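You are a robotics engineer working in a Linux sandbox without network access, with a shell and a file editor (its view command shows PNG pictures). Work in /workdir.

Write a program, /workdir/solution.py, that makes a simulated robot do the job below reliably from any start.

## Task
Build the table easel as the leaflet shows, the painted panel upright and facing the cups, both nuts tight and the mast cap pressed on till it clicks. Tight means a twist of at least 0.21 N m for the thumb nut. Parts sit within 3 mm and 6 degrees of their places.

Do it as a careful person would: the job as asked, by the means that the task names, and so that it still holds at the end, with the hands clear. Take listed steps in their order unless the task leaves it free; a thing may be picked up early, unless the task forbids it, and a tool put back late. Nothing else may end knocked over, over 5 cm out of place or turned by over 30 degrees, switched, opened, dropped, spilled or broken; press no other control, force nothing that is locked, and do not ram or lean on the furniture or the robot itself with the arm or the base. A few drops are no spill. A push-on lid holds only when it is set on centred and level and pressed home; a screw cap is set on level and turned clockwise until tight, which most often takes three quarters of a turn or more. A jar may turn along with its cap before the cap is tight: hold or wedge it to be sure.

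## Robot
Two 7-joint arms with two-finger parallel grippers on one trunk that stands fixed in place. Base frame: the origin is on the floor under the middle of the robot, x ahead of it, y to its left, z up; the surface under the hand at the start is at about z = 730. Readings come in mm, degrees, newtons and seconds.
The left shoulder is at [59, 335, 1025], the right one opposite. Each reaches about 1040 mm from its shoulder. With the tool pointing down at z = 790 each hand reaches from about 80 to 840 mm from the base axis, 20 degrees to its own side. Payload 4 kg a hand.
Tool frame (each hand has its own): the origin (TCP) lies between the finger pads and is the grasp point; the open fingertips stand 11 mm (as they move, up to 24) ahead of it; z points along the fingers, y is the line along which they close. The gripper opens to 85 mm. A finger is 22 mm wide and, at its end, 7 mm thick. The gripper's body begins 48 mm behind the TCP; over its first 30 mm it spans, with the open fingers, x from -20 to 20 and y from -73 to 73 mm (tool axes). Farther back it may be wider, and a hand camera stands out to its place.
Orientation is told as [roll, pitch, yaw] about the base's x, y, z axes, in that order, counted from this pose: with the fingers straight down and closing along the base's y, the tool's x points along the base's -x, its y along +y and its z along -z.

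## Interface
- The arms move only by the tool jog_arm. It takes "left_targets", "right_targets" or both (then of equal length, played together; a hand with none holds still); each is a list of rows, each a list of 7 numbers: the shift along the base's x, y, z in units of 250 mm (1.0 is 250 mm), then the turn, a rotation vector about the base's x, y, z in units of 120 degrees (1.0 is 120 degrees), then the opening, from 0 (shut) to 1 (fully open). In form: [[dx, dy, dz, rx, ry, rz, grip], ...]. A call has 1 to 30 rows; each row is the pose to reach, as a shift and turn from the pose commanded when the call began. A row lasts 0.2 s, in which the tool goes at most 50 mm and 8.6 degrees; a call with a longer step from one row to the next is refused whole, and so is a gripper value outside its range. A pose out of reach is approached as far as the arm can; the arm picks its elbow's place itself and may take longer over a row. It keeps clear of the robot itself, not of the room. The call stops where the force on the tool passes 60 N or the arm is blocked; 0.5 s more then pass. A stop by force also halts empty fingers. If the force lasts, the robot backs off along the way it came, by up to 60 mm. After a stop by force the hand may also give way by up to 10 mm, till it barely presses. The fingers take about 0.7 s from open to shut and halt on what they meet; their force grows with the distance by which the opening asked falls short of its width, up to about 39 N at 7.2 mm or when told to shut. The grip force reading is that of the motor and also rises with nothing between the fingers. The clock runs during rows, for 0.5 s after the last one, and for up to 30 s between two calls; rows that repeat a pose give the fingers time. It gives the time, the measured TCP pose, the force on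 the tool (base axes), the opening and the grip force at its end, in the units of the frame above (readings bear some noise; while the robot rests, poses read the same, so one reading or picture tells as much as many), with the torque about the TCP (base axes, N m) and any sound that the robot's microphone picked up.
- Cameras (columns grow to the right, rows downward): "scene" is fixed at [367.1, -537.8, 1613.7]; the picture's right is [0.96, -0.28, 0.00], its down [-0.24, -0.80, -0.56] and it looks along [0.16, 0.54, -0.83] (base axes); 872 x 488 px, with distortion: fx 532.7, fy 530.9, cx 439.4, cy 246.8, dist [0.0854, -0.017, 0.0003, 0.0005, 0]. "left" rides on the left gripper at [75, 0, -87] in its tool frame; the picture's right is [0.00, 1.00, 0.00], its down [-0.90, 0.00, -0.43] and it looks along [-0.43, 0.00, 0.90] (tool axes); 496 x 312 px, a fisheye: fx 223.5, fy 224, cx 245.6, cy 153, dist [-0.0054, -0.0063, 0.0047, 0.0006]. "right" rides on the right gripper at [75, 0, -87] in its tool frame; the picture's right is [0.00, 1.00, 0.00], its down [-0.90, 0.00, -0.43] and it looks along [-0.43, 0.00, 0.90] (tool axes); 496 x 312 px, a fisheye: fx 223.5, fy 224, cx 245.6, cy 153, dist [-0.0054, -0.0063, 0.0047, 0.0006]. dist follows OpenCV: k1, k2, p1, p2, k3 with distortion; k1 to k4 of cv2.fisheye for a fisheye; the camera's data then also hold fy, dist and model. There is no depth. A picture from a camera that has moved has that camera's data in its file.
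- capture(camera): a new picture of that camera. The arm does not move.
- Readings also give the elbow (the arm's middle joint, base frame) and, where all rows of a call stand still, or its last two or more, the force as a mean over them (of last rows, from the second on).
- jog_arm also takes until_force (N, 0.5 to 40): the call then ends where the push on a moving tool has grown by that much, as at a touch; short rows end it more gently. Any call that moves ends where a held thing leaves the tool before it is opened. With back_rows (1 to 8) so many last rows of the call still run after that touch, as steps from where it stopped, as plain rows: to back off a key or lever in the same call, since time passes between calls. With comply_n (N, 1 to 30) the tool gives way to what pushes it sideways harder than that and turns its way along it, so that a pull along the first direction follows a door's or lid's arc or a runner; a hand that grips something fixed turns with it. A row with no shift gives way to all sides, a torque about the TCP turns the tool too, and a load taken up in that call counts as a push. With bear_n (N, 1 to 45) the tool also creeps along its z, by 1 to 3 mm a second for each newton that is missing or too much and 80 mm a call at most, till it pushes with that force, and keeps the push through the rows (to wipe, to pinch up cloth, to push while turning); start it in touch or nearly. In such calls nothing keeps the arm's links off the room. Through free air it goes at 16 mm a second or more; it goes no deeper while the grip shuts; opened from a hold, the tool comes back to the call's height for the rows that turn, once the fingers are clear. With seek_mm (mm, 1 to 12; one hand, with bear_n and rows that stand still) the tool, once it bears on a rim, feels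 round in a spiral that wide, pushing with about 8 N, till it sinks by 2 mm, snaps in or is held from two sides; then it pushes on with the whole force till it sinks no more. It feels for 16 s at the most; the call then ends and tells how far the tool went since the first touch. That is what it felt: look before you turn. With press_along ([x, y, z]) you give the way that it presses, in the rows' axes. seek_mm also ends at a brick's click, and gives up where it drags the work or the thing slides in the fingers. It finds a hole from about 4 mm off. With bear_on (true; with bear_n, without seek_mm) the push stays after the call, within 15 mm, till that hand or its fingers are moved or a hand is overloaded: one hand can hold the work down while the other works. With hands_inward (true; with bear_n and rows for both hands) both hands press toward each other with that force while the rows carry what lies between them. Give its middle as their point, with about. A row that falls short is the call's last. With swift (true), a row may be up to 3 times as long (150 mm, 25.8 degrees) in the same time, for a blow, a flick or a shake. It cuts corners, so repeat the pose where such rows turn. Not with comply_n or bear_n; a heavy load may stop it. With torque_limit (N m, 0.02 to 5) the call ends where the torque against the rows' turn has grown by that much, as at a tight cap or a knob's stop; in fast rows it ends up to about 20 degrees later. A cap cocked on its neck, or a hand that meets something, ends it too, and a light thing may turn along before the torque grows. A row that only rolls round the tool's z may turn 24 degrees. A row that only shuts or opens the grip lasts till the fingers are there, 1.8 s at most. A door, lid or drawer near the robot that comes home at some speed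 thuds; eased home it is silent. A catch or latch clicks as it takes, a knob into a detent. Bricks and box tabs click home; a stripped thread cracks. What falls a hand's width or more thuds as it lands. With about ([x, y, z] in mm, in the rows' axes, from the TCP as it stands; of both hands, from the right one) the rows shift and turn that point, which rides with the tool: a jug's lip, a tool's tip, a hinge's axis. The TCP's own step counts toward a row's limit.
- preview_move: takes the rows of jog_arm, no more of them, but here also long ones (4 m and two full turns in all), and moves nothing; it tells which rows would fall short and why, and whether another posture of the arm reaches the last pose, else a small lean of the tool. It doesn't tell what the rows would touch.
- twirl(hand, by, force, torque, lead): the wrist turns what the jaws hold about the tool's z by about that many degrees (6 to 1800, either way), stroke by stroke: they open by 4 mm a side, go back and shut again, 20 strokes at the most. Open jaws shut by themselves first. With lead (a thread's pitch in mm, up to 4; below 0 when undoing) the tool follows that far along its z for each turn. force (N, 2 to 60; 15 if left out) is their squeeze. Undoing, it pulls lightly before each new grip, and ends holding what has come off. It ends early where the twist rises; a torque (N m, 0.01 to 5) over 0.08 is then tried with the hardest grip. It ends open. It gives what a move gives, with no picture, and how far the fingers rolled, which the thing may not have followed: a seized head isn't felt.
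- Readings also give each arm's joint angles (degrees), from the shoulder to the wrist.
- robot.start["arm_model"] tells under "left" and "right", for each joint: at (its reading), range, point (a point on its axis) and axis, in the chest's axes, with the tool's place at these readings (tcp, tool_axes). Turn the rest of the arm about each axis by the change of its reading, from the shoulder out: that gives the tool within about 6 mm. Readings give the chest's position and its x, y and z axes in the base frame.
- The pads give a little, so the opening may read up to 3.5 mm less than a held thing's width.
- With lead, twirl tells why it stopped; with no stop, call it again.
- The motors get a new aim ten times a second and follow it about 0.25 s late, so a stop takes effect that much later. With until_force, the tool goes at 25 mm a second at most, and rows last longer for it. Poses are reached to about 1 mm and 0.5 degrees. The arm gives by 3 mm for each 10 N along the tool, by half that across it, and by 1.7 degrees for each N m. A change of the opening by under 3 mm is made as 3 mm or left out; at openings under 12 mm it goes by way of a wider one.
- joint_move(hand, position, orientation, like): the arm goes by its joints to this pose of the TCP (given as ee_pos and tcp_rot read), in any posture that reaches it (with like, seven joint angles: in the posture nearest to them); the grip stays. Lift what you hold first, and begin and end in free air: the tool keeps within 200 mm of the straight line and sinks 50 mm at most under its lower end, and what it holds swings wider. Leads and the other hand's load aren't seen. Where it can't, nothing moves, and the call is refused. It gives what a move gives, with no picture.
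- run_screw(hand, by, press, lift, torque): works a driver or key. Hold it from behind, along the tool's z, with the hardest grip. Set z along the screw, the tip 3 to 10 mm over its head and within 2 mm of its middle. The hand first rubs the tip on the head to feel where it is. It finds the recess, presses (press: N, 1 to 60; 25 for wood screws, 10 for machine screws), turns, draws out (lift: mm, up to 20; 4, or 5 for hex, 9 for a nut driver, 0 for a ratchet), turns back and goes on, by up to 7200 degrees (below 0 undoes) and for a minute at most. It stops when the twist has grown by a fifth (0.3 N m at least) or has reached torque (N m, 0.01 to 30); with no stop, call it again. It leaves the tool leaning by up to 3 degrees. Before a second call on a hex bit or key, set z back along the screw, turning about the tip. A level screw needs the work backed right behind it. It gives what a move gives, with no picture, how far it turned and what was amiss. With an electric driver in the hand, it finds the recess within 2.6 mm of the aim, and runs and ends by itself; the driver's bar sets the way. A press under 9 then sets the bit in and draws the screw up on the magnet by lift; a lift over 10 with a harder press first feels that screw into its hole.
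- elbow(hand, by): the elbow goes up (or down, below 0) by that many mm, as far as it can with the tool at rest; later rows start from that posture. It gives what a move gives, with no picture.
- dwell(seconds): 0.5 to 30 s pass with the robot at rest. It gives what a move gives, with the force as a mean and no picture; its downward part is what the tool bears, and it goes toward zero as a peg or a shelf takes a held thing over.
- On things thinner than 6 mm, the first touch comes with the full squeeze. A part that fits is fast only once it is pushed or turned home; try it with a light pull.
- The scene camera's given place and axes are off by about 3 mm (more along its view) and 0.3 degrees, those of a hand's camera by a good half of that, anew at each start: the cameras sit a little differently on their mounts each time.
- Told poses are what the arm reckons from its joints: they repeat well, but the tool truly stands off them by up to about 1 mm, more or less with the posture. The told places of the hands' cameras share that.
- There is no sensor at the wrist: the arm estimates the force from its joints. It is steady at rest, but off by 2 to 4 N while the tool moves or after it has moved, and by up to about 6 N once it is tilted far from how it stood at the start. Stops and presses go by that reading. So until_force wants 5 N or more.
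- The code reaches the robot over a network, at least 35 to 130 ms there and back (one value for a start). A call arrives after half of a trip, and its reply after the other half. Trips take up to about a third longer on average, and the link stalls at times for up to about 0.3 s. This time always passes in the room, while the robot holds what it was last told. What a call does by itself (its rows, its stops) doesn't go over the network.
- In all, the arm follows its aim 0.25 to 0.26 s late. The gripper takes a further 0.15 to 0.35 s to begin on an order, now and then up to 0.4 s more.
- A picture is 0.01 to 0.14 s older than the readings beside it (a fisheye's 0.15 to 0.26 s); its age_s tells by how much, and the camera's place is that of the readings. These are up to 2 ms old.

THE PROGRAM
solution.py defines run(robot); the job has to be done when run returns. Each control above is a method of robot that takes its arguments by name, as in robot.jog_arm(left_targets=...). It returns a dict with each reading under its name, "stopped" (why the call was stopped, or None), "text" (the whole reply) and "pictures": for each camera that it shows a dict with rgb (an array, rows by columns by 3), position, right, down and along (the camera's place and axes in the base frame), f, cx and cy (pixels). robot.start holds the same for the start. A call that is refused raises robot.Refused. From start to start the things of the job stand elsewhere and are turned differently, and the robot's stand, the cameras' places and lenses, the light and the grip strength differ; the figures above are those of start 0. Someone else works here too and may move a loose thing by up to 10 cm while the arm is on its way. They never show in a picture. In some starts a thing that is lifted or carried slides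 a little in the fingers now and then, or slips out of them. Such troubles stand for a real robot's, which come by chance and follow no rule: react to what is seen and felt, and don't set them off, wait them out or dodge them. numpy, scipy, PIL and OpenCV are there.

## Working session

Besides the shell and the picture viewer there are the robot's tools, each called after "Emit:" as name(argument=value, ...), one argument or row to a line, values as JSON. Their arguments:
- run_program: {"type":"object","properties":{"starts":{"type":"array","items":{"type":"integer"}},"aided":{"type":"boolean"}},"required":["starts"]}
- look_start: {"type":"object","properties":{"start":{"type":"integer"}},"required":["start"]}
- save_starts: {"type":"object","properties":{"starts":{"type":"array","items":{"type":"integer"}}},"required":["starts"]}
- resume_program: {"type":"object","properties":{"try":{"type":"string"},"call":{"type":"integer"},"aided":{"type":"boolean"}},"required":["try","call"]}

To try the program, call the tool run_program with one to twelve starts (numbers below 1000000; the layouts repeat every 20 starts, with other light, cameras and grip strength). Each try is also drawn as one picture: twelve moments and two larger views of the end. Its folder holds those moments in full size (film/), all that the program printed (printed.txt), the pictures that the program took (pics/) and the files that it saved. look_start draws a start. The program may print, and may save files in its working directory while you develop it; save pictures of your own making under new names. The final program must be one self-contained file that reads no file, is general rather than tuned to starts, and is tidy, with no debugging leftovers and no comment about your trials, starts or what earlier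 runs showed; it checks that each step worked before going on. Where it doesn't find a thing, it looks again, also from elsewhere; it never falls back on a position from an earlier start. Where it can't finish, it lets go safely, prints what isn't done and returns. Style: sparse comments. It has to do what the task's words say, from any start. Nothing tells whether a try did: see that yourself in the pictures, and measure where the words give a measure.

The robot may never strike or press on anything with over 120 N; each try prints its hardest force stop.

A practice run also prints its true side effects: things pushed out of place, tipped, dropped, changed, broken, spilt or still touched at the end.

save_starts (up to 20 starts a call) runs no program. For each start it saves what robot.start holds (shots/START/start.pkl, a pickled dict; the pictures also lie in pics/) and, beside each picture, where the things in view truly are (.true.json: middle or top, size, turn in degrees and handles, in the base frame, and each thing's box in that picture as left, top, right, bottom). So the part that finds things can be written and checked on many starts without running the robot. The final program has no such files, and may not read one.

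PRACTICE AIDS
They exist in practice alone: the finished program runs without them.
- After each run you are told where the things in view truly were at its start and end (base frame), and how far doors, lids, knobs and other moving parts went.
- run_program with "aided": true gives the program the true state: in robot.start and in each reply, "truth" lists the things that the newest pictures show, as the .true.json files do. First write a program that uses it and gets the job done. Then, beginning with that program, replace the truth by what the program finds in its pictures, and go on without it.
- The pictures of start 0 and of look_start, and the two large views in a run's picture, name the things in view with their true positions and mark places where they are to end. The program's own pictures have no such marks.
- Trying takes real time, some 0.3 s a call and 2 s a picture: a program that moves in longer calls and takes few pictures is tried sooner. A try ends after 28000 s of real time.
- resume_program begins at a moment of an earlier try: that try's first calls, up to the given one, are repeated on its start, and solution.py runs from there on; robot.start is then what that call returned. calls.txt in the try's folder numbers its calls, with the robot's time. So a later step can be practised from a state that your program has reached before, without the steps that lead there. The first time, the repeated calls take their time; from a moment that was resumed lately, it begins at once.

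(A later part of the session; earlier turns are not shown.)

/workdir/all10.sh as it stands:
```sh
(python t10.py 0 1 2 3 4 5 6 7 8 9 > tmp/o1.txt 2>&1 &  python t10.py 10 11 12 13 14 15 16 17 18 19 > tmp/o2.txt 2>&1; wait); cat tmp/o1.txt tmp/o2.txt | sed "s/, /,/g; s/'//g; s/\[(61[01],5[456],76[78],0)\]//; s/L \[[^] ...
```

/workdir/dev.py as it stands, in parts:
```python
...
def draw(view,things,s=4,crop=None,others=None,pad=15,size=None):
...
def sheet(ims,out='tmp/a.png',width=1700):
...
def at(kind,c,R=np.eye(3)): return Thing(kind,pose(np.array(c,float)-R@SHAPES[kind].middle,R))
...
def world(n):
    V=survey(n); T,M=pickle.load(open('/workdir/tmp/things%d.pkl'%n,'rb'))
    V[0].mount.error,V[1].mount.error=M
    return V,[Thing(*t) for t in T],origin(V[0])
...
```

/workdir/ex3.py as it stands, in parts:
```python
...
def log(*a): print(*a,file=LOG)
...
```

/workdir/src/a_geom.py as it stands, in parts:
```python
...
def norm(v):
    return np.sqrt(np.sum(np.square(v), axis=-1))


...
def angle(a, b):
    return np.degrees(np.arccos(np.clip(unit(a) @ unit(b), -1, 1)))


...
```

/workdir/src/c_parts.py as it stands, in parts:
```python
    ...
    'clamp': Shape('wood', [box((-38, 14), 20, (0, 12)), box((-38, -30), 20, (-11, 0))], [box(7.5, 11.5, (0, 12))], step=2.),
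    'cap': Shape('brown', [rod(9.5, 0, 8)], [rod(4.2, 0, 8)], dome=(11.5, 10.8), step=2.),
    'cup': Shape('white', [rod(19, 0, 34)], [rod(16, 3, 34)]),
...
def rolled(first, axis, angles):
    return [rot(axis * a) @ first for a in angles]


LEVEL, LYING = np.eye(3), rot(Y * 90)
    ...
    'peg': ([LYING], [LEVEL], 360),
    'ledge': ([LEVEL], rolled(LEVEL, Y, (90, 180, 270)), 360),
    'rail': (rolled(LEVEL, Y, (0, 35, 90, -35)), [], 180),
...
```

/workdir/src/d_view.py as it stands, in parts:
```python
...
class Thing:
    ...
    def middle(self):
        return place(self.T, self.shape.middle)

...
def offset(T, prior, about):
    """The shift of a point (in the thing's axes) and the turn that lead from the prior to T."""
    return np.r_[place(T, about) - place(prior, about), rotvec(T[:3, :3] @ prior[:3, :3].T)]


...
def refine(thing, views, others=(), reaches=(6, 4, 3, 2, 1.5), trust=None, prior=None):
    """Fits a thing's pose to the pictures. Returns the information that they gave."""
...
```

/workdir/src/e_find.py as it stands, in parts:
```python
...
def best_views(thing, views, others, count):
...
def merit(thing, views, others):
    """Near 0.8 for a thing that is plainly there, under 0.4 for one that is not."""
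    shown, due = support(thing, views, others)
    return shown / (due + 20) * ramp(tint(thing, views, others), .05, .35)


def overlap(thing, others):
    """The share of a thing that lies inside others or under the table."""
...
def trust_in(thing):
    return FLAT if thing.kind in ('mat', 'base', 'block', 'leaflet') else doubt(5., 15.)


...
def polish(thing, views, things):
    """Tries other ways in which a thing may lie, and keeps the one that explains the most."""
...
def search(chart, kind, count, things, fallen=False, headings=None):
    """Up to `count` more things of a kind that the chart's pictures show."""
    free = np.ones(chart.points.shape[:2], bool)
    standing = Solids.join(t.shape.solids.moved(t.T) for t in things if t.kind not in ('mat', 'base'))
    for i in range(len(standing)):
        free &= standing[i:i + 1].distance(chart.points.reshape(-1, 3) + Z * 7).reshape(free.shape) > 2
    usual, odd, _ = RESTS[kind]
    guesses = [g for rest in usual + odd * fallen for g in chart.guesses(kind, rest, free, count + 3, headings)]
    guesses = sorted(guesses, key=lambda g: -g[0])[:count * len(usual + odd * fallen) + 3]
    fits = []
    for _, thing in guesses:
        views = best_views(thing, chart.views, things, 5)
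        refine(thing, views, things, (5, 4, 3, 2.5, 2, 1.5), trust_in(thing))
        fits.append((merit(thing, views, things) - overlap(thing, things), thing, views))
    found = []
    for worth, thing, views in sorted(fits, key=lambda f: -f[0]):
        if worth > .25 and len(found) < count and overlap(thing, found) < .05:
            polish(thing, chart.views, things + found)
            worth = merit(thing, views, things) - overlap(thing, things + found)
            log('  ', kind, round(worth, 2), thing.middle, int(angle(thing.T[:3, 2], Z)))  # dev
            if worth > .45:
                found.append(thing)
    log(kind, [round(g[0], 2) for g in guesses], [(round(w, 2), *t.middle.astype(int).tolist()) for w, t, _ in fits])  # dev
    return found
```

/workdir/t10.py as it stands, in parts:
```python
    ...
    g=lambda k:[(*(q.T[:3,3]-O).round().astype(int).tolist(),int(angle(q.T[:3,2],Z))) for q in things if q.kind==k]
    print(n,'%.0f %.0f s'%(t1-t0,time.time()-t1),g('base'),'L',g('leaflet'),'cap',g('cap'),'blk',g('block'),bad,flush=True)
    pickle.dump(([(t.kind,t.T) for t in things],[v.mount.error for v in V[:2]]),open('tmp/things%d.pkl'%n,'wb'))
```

```bash
cd /workdir && cut -c1-200 tmp/log7.txt | head -22; for n in 0 2 12; do grep -h cup tmp/log$n.txt | cut -c1-260; done; grep ledge tmp/log19.txt | cut -c1-200; cat > t12.py <<'E'
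from dev import *
ims=[]
def show(n,kind,c=None,k=4,size=190):
    V,T,O=world(n); p=at(kind,c) if c else [t for t in T if t.kind==kind][0]
    for v in best_views(p,V,[t for t in T if t.kind=='panel'],k): ims.append(draw(v,[] if c else [p],crop=[p],size=size,pad=8))
V,T,O=world(7); print([offset(v.mount.error,np.eye(4),np.zeros(3)) for v in V[:2]])
show(19,'rail',[318,146,756],2,390); show(14,'mast'); show(14,'clamp'); show(13,'clamp'); show(10,'cap'); show(12,'cap'); show(16,'cap'); show(3,'cap'); show(2,'cup',[745,255,749]);show(4,'cap')
sheet(ims,width=1600)
E
python t12.py
```

```text
   mat 0.52 [ 586.42 -128.77  735.98] 0
mat [0.76, 0.52, 0.51, 0.43] [(0.46, 586, 100, 735), (0.52, 586, -128, 735), (0.4, 586, -27, 735), (0.31, 586, 187, 735)]
   base 0.75 [626.05 104.92 754.54] 0
base [0.88, 0.49, 0.47, 0.46] [(0.74, 626, 104, 754), (0.29, 625, 141, 754), (0.18, 571, 106, 754), (0.29, 525, 104, 754)]
   leaflet 0.52 [877.23 145.34 858.25] 29
leaflet [0.79, 0.63, 0.61, 0.57] [(0.49, 877, 145, 858), (0.39, 499, 211, 869), (0.49, 876, 178, 858), (0.39, 500, 79, 869)]
   panel 0.77 [ 697.93 -195.05  817.9 ] 3
panel [0.52, 0.32, 0.29, 0.28] [(0.77, 697, -195, 817), (0.2, 703, -209, 817), (0.19, 702, -178, 816), (0.01, 462, -323, 816)]
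   ledge 0.79 [474.98 104.92 756.74] 0
ledge [1.0, 0.8, 0.77, 0.69] [(0.8, 474, 104, 756), (0.5, 474, 91, 755), (0.29, 474, 123, 753), (0.42, 474, 70, 755)]
   upright 0.79 [601.91 289.56 751.78] 90
   upright 0.59 [583.36 346.05 752.93] 89
upright [0.79, 0.78, 0.66, 0.66, 0.65] [(0.83, 601, 289, 751), (0.35, 602, 347, 742), (0.42, 583, 346, 752), (0.63, 583, 290, 752), (0.28, 580, 407, 738)]
   rail 0.76 [589.55 409.87 753.92] 0
rail [0.77, 0.75, 0.74, 0.73, 0.72, 0.69, 0.66] [(0.34, 589, 411, 748), (0.49, 589, 409, 753), (0.39, 589, 410, 750), (-0.04, 608, 350, 745), (0.36, 589, 411, 749), (-0.14, 594, 346, 738), (0.05, 678,
   mast 0.49 [625.28 346.85 737.  ] 89
mast [0.62, 0.6, 0.59, 0.58] [(0.39, 625, 346, 736), (0.03, 637, 347, 737), (0.35, 615, 346, 736), (0.03, 603, 348, 737)]
clamp [0.51, 0.48, 0.47, 0.46, 0.45] [(-0.1, 505, 407, 742), (0.15, 567, 203, 776), (0.21, 577, 202, 772), (0.06, 574, 8, 771), (0.23, 567, 8, 777)]
   peg 0.69 [ 537.35 -178.74  749.38] 90
   peg 0.66 [ 552.37 -126.46  749.36] 90
   peg 0.67 [552.24 -75.   750.75] 90
peg [0.57, 0.57, 0.56, 0.4, 0.39, 0.35] [(0.68, 552, -126, 749), (0.72, 537, -178, 749), (0.67, 552, -74, 750), (0.36, 537, -73, 749), (0.12, 538, -127, 747), (0.23, 551, -175, 748)]
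   cup 0.63 [ 576.06 -297.15  758.69] 0
   cup 0.32 [528.62  26.04 768.73] 100
cup [0.95, 0.88, 0.72, 0.65, 0.62, 0.61, 0.61, 0.6, 0.59] [(0.41, 792, -239, 743), (0.67, 576, -297, 758), (0.6, 576, -298, 760), (0.57, 576, -295, 759), (0.14, 527, 47, 768), (0.27, 528, 26, 768), (0.19, 527, 36, 770), (0.22, 528, 52, 770), (0.2, 530, 67, 765
   cup 0.62 [ 443.66 -240.76  758.69] 0
   cup -0.05 [468.56 207.81 751.75] 86
   cup 0.29 [467.22 213.43 775.63] 92
   cup -0.06 [468.55 185.88 751.6 ] 86
cup [0.94, 0.71, 0.69, 0.69, 0.61, 0.6, 0.59, 0.59, 0.59] [(0.59, 443, -240, 758), (0.56, 443, -243, 760), (0.57, 444, -238, 759), (0.23, 750, 254, 744), (0.24, 468, 228, 761), (0.26, 467, 213, 775), (0.27, 468, 207, 751), (0.21, 468, 193, 759), (0.26, 468, 18
   cup 0.63 [ 481.   -337.93  759.94] 2
   cup 0.42 [ 656.13 -214.69  755.92] 8
   cup 0.25 [ 346.92 -322.66  757.34] 75
cup [0.91, 0.7, 0.68, 0.61, 0.57, 0.56, 0.56, 0.56, 0.56] [(0.62, 481, -337, 759), (0.6, 481, -337, 759), (0.4, 656, -214, 755), (0.48, 477, -336, 760), (0.19, 346, -292, 755), (0.21, 346, -280, 756), (0.24, 347, -268, 757), (0.23, 347, -250, 756), (0.29, 346,
ledge [0.69, 0.63, 0.62, 0.62] [(0.2, 320, 146, 748), (0.09, 563, 159, 779), (0.05, 440, 454, 753), (0.18, 469, 145, 781)]
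[array([ 1.79,  1.76, -1.67, -0.11,  0.14, -0.03]), array([-0.21, -0.53,  0.87, -0.25,  0.02, -0.02])]
```

View /workdir/tmp/a.png

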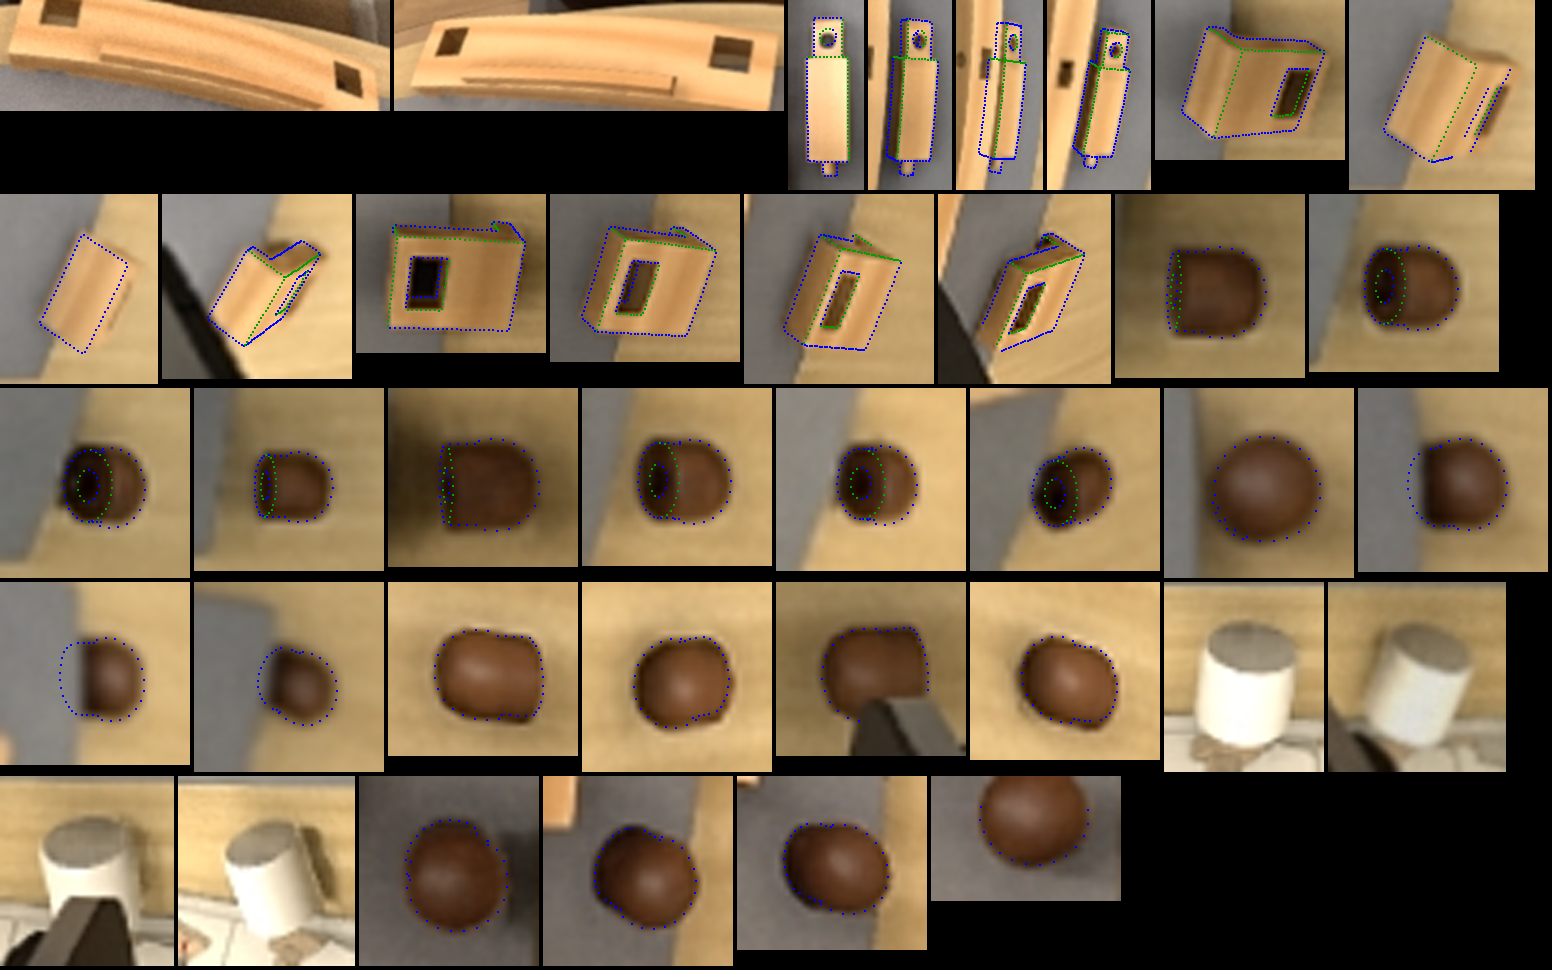

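```bash
cd /workdir && python - <<'E'
s=open('src/c_parts.py').read()
s=s.replace("[rod(9.5, 0, 8)], [rod(4.2, 0, 8)], dome=(11.5, 10.8)","[rod(10.4, 0, 11.3)], [rod(4.2, 0, 8)], dome=(11.3, 10.6)")
s=s.replace("'ledge': ([LEVEL], ","'ledge': (rolled(LEVEL, Y, (0, 15, -15)), ")
open('src/c_parts.py','w').write(s)
s=open('src/e_find.py').read()
a=s.index("    fits = []\n    for _, thing in guesses")
s=s[:a]+'''    fits = []
    for likely, thing in guesses:
        views = best_views(thing, chart.views, things, 5)
        refine(thing, views, things, (6, 5, 4, 3, 2, 1.5), trust_in(thing))
        fits.append((likely + merit(thing, views, things) - overlap(thing, things), likely, thing))
    tried = []
    for rank, likely, thing in sorted(fits, key=lambda f: -f[0]):
        if rank < .65 or len(tried) > count + 1 or sum(worth > .65 for worth, _, _ in tried) >= count:
            break
        if all(norm(thing.middle - t.middle) > 6 or worth < .5 for worth, _, t in tried):
            polish(thing, chart.views, things)
            tried.append((merit(thing, best_views(thing, chart.views, things, 5), things) - overlap(thing, things), likely, thing))
    found = []
    for worth, likely, thing in sorted(tried, key=lambda f: -f[0] - .5 * f[1]):
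        if worth > .4 and worth + likely > 1 and len(found) < count and overlap(thing, found) < .05:
            found.append(thing)
    log(kind, *[(round(w, 2), round(k, 2), *t.middle.astype(int).tolist(), int(angle(t.T[:3, 2], Z)), t in found) for w, k, t in tried])  # dev
    return found
'''
open('src/e_find.py','w').write(s)
s=open('t10.py').read()
s=s.replace("cap',g('cap'),'blk'","cap',[q[3] for q in g('cap')],'blk'")
open('t10.py','w').write(s)
E
bash all10.sh; grep -h False tmp/log?.txt tmp/log1?.txt | grep -v -E '^(mat|leaflet|block)' | sed 's/, /,/g' | cut -c1-180 | head -30
```

```text
0 1 18 s   cap [0] blk [(583,431,742,0)] [cup 222.0 tilt 0/0]
1 1 19 s   cap [6]  []
2 1 18 s   cap [0]  [washer 1.7 tilt 21/0]
3 1 17 s   cap [89]  []
4 0 17 s   cap [5]  []
5 0 17 s   cap [0]  [nut 0.7 tilt 39/29]
6 1 17 s   cap [0]  []
7 1 19 s   cap [90]  [nut 3.0 tilt 89/90]
8 0 16 s   cap [1]  []
9 0 16 s   cap [0]  []
10 0 17 s   cap [89]  [cup 1.3 tilt 27/22]
11 1 19 s   cap [0]  [nut 0.6 tilt 54/50,nut 2.4 tilt 84/90]
12 1 19 s   cap [89] blk [(583,427,742,0)] [cup 4.4 tilt 8/0]
13 1 17 s   cap [89]  [clamp 2.4 tilt 5/6]
14 0 17 s   cap [0]  [cup 0.6 tilt 32/27,cup 2.7 tilt 0/0,mast 2.6 tilt 90/90,clamp 3.5 tilt 34/25]
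15 0 17 s   cap [0]  [nut 0.9 tilt 54/50]
16 1 15 s   cap [0] blk [(579,447,741,0)] [washer 228.3 tilt 0/0,cup 373.8 tilt 90/0,washer 271.3 tilt 0/0,cup 3.1 tilt 90/90,peg 184.4 tilt 0/90,peg 235.5 tilt 0/90,peg 289.4 tilt 0/90,panel 329.3 tilt 0/3,nut 162.4 tilt 59/0,nut 24.0 tilt 59/0]
17 0 17 s   cap [0] blk [] [cup 3.8 tilt 9/0,mast 380.8 tilt 0/90]
18 1 17 s   cap [4]  [cup 3.0 tilt 0/0,nut 1.3 tilt 56/52]
19 0 18 s   cap [1]  [cup 2.7 tilt 8/0]
cup (0.63,0.88,576,-297,758,0,True) (0.49,0.95,793,-240,742,170,False) (0.39,0.61,530,26,775,74,False) (0.23,0.62,533,31,762,103,False)
peg (0.68,0.58,502,-177,749,90,True) (0.65,0.58,486,-229,749,90,True) (0.65,0.58,502,-125,749,90,True) (0.41,0.42,487,-124,749,85,False)
nut (0.7,0.95,505,-270,748,0,True) (0.63,0.79,454,-383,741,49,True) (0.65,0.71,454,-383,741,49,False) (0.48,0.47,453,-380,749,76,False)
cup (0.61,0.97,559,-340,758,0,True) (0.61,0.93,651,-141,758,0,True) (0.55,0.59,559,-336,759,12,False) (0.13,0.58,483,27,761,104,False)
peg (0.64,0.57,503,-77,749,90,True) (0.59,0.56,503,-25,749,90,True) (0.62,0.52,487,-129,749,90,True) (0.39,0.39,488,-24,750,87,False) (0.32,0.37,488,-75,748,84,False)
washer (0.63,0.54,416,-35,750,21,True) (0.66,0.53,415,-85,751,0,True) (0.24,0.38,689,574,746,35,False)
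cup (0.61,0.94,443,-240,758,0,True) (0.64,0.69,745,254,748,90,True) (0.31,0.6,466,208,792,92,False) (0.28,0.61,467,227,767,93,False)
cup (0.67,0.94,544,-133,758,0,True) (0.64,0.87,470,-177,758,0,True) (0.26,0.56,427,146,778,67,False) (0.26,0.56,427,134,779,67,False)
cup (0.72,0.92,551,-243,758,0,True) (0.64,0.86,365,-457,758,1,True) (0.37,0.56,297,291,759,75,False) (0.33,0.55,301,308,772,74,False)
peg (0.73,0.57,452,-176,749,90,True) (0.7,0.5,437,-228,749,90,True) (0.64,0.56,452,-124,749,90,True) (0.2,0.38,438,-123,747,82,False)
nut (0.72,0.72,413,-352,748,0,True) (0.62,0.79,314,-119,739,40,True) (0.43,0.46,485,487,749,95,False)
cup (0.62,0.92,490,-324,758,0,True) (0.62,0.93,547,-256,759,2,True) (-0.19,0.58,436,40,751,103,False) (-0.21,0.58,436,26,752,104,False)
cup (0.63,0.92,459,-304,759,2,True) (0.56,0.92,551,-314,759,2,True) (0.33,0.59,430,11,773,75,False) (0.37,0.59,428,23,779,75,False)
nut (0.74,0.94,632,-249,748,0,True) (0.61,0.62,539,-340,743,89,True) (0.43,0.59,540,-337,741,139,False) (0.55,0.43,539,-331,743,95,False)
cup (0.61,0.81,688,-304,758,0,True) (0.62,0.82,430,-291,758,1,True) (0.33,0.59,516,172,771,92,False) (-0.2,0.59,536,75,751,104,False)
mast (0.65,0.73,412,377,748,89,True) (0.49,0.6,424,377,749,90,False) (0.03,0.51,586,0,771,82,False)
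cup (0.62,0.92,529,-286,758,0,True) (0.59,0.72,642,8,758,1,True) (0.32,0.6,648,7,758,17,False) (0.12,0.57,345,-330,752,76,False)
peg (0.75,0.56,552,-25,749,89,True) (0.68,0.56,552,-77,749,90,True) (0.62,0.55,537,-129,749,90,True) (0.36,0.4,536,-27,755,86,False)
cup (0.63,0.88,617,-315,749,86,True) (0.63,0.74,617,-315,749,86,False) (0.62,0.6,781,40,752,68,True) (0.34,0.63,781,38,744,170,False)
cup (0.58,0.89,479,-315,748,90,True) (0.61,0.59,624,-173,753,27,True) (0.58,0.59,479,-315,749,90,False) (0.58,0.6,479,-315,749,89,False)
peg (0.67,0.58,453,-227,749,89,True) (0.67,0.58,453,-175,749,90,True) (0.62,0.57,437,-279,749,90,True) (0.36,0.4,437,-176,752,87,False) (0.24,0.39,438,-224,747,84,False)
nut (0.69,0.69,316,-135,742,54,True) (0.57,0.48,501,-441,743,85,True) (0.5,0.57,501,-437,743,69,False) (0.32,0.67,317,-135,735,23,False)
cup (0.58,1.0,365,-318,758,0,True) (0.6,0.8,639,-165,758,1,True) (0.46,0.64,362,-316,759,13,False) (0.27,0.59,418,84,759,85,False)
peg (0.69,0.58,452,-176,749,90,True) (0.64,0.57,453,-124,749,90,True) (0.7,0.51,437,-229,749,90,True) (0.3,0.4,438,-122,749,86,False)
cap (0.64,0.66,598,511,740,89,True) (0.0,0.67,502,-232,757,46,False) (0.0,0.65,416,-52,757,57,False)
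cup (0.63,0.91,480,-337,759,2,True) (0.42,0.68,655,-214,756,8,True) (0.25,0.56,346,-323,757,75,False) (-0.24,0.56,346,-259,752,17,False)
peg (0.67,0.58,552,-127,749,90,True) (0.69,0.57,552,-75,749,90,True) (0.65,0.54,537,-179,749,90,True) (0.37,0.4,537,-76,753,85,False) (0.26,0.4,538,-126,748,84,False)
cup (0.53,0.92,688,-85,758,0,True) (0.61,0.84,570,-321,759,1,True) (0.37,0.71,525,122,772,76,False) (0.37,0.67,529,95,778,74,False)
clamp (0.56,0.6,763,445,741,34,True) (0.37,0.5,757,428,751,22,False) (0.07,0.47,766,439,737,10,False)
peg (0.67,0.58,602,-227,749,90,True) (0.66,0.57,602,-175,749,90,True) (0.63,0.56,586,-279,749,90,True) (0.38,0.41,587,-174,750,88,False)
```

```bash
cd /workdir && grep -h -E '^(mat|base|leaflet|panel|block)' tmp/log16.txt tmp/log17.txt tmp/log7.txt tmp/log3.txt| sed 's/, /,/g' | cut -c1-180; grep -h -E '^mat' tmp/log?.txt tmp/log1?.txt | sed 's/, /,/g' | cut -c1-120
```

```text
mat (0.59,0.71,637,103,735,0,True) (0.49,0.51,637,-125,735,0,False) (0.39,0.47,637,-23,735,0,False)
base (0.68,0.88,675,105,754,0,True)
leaflet (0.43,0.61,549,-99,869,29,True) (0.43,0.57,549,-214,869,30,False) (0.19,0.57,505,-218,869,30,False)
panel (0.41,0.54,747,-199,816,5,False)
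block (0.49,0.56,678,497,746,0,True) (0.38,0.58,731,209,772,0,False) (0.29,0.59,926,194,735,0,False)
mat (0.76,0.74,587,104,736,0,True)
base (0.7,0.83,626,104,754,0,True)
leaflet (0.34,0.8,908,73,858,30,False) (0.41,0.62,499,285,869,30,True) (0.38,0.59,500,-99,869,29,False)
panel (0.7,0.53,697,-194,817,3,True)
block (0.4,0.94,621,476,746,0,False) (0.35,0.52,563,0,772,0,False)
mat (0.44,0.76,586,101,735,0,True) (0.52,0.52,586,-128,735,0,False) (0.4,0.51,586,-26,735,0,False)
base (0.78,0.89,625,104,754,0,True)
leaflet (0.55,0.8,877,162,858,30,True) (0.49,0.65,877,125,858,30,False) (0.48,0.59,876,208,858,30,False)
panel (0.77,0.52,698,-194,817,3,True)
block (0.52,0.89,621,477,746,0,True) (0.29,0.5,563,1,772,0,False) (0.24,0.52,562,209,772,0,False)
mat (0.62,0.81,489,153,735,0,True) (0.48,0.57,489,-79,735,0,False) (0.41,0.59,489,24,735,0,False)
base (0.72,0.87,525,154,754,0,True)
leaflet (0.68,0.8,812,220,858,30,True)
panel (0.76,0.51,598,-145,818,3,True)
block (0.57,0.94,521,527,746,0,True) (0.2,0.52,555,587,740,0,False) (0.25,0.49,463,51,772,0,False)
mat (0.63,0.76,587,54,736,0,True) (0.52,0.53,587,-77,736,0,False) (0.46,0.47,587,-180,736,0,False)
mat (0.62,0.82,539,54,735,0,True) (0.55,0.58,538,-45,735,0,False) (0.45,0.49,539,-200,735,0,False)
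mat (0.58,0.84,540,153,736,0,True) (0.44,0.57,540,-79,736,0,False) (0.38,0.45,540,-16,736,0,False)
mat (0.62,0.81,489,153,735,0,True) (0.48,0.57,489,-79,735,0,False) (0.41,0.59,489,24,735,0,False)
mat (0.68,0.77,437,-45,735,0,True)
mat (0.71,0.69,486,58,735,0,True)
mat (0.81,0.83,489,52,735,0,True)
mat (0.44,0.76,586,101,735,0,True) (0.52,0.52,586,-128,735,0,False) (0.4,0.51,586,-26,735,0,False)
mat (0.64,0.8,491,5,735,0,True) (0.46,0.47,491,-230,735,0,False) (0.39,0.5,491,-111,735,0,False)
mat (0.71,0.74,588,153,736,0,True)
mat (0.59,0.74,439,152,735,0,True) (0.54,0.47,439,13,735,0,False) (0.42,0.47,439,-75,736,0,False)
mat (0.64,0.86,490,4,735,0,True) (0.39,0.49,490,-188,735,0,False) (0.41,0.45,566,4,735,0,False)
mat (0.63,0.83,487,57,735,0,True) (0.4,0.5,488,-72,735,0,False) (0.33,0.48,488,-196,735,0,False)
mat (0.53,0.76,589,102,735,0,True) (0.37,0.54,589,-129,735,0,False) (0.24,0.47,588,17,735,0,False)
mat (0.59,0.69,637,3,736,0,True) (0.38,0.49,637,-65,736,0,False) (0.36,0.44,636,-170,735,0,False)
mat (0.69,0.84,539,56,735,0,True)
mat (0.59,0.71,637,103,735,0,True) (0.49,0.51,637,-125,735,0,False) (0.39,0.47,637,-23,735,0,False)
mat (0.76,0.74,587,104,736,0,True)
mat (0.55,0.75,538,106,736,0,True) (0.49,0.55,538,-131,735,0,False) (0.37,0.51,538,-25,736,0,False)
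mat (0.51,0.71,487,152,735,0,True) (0.48,0.56,486,-79,736,0,False) (0.4,0.55,487,22,736,0,False)
```

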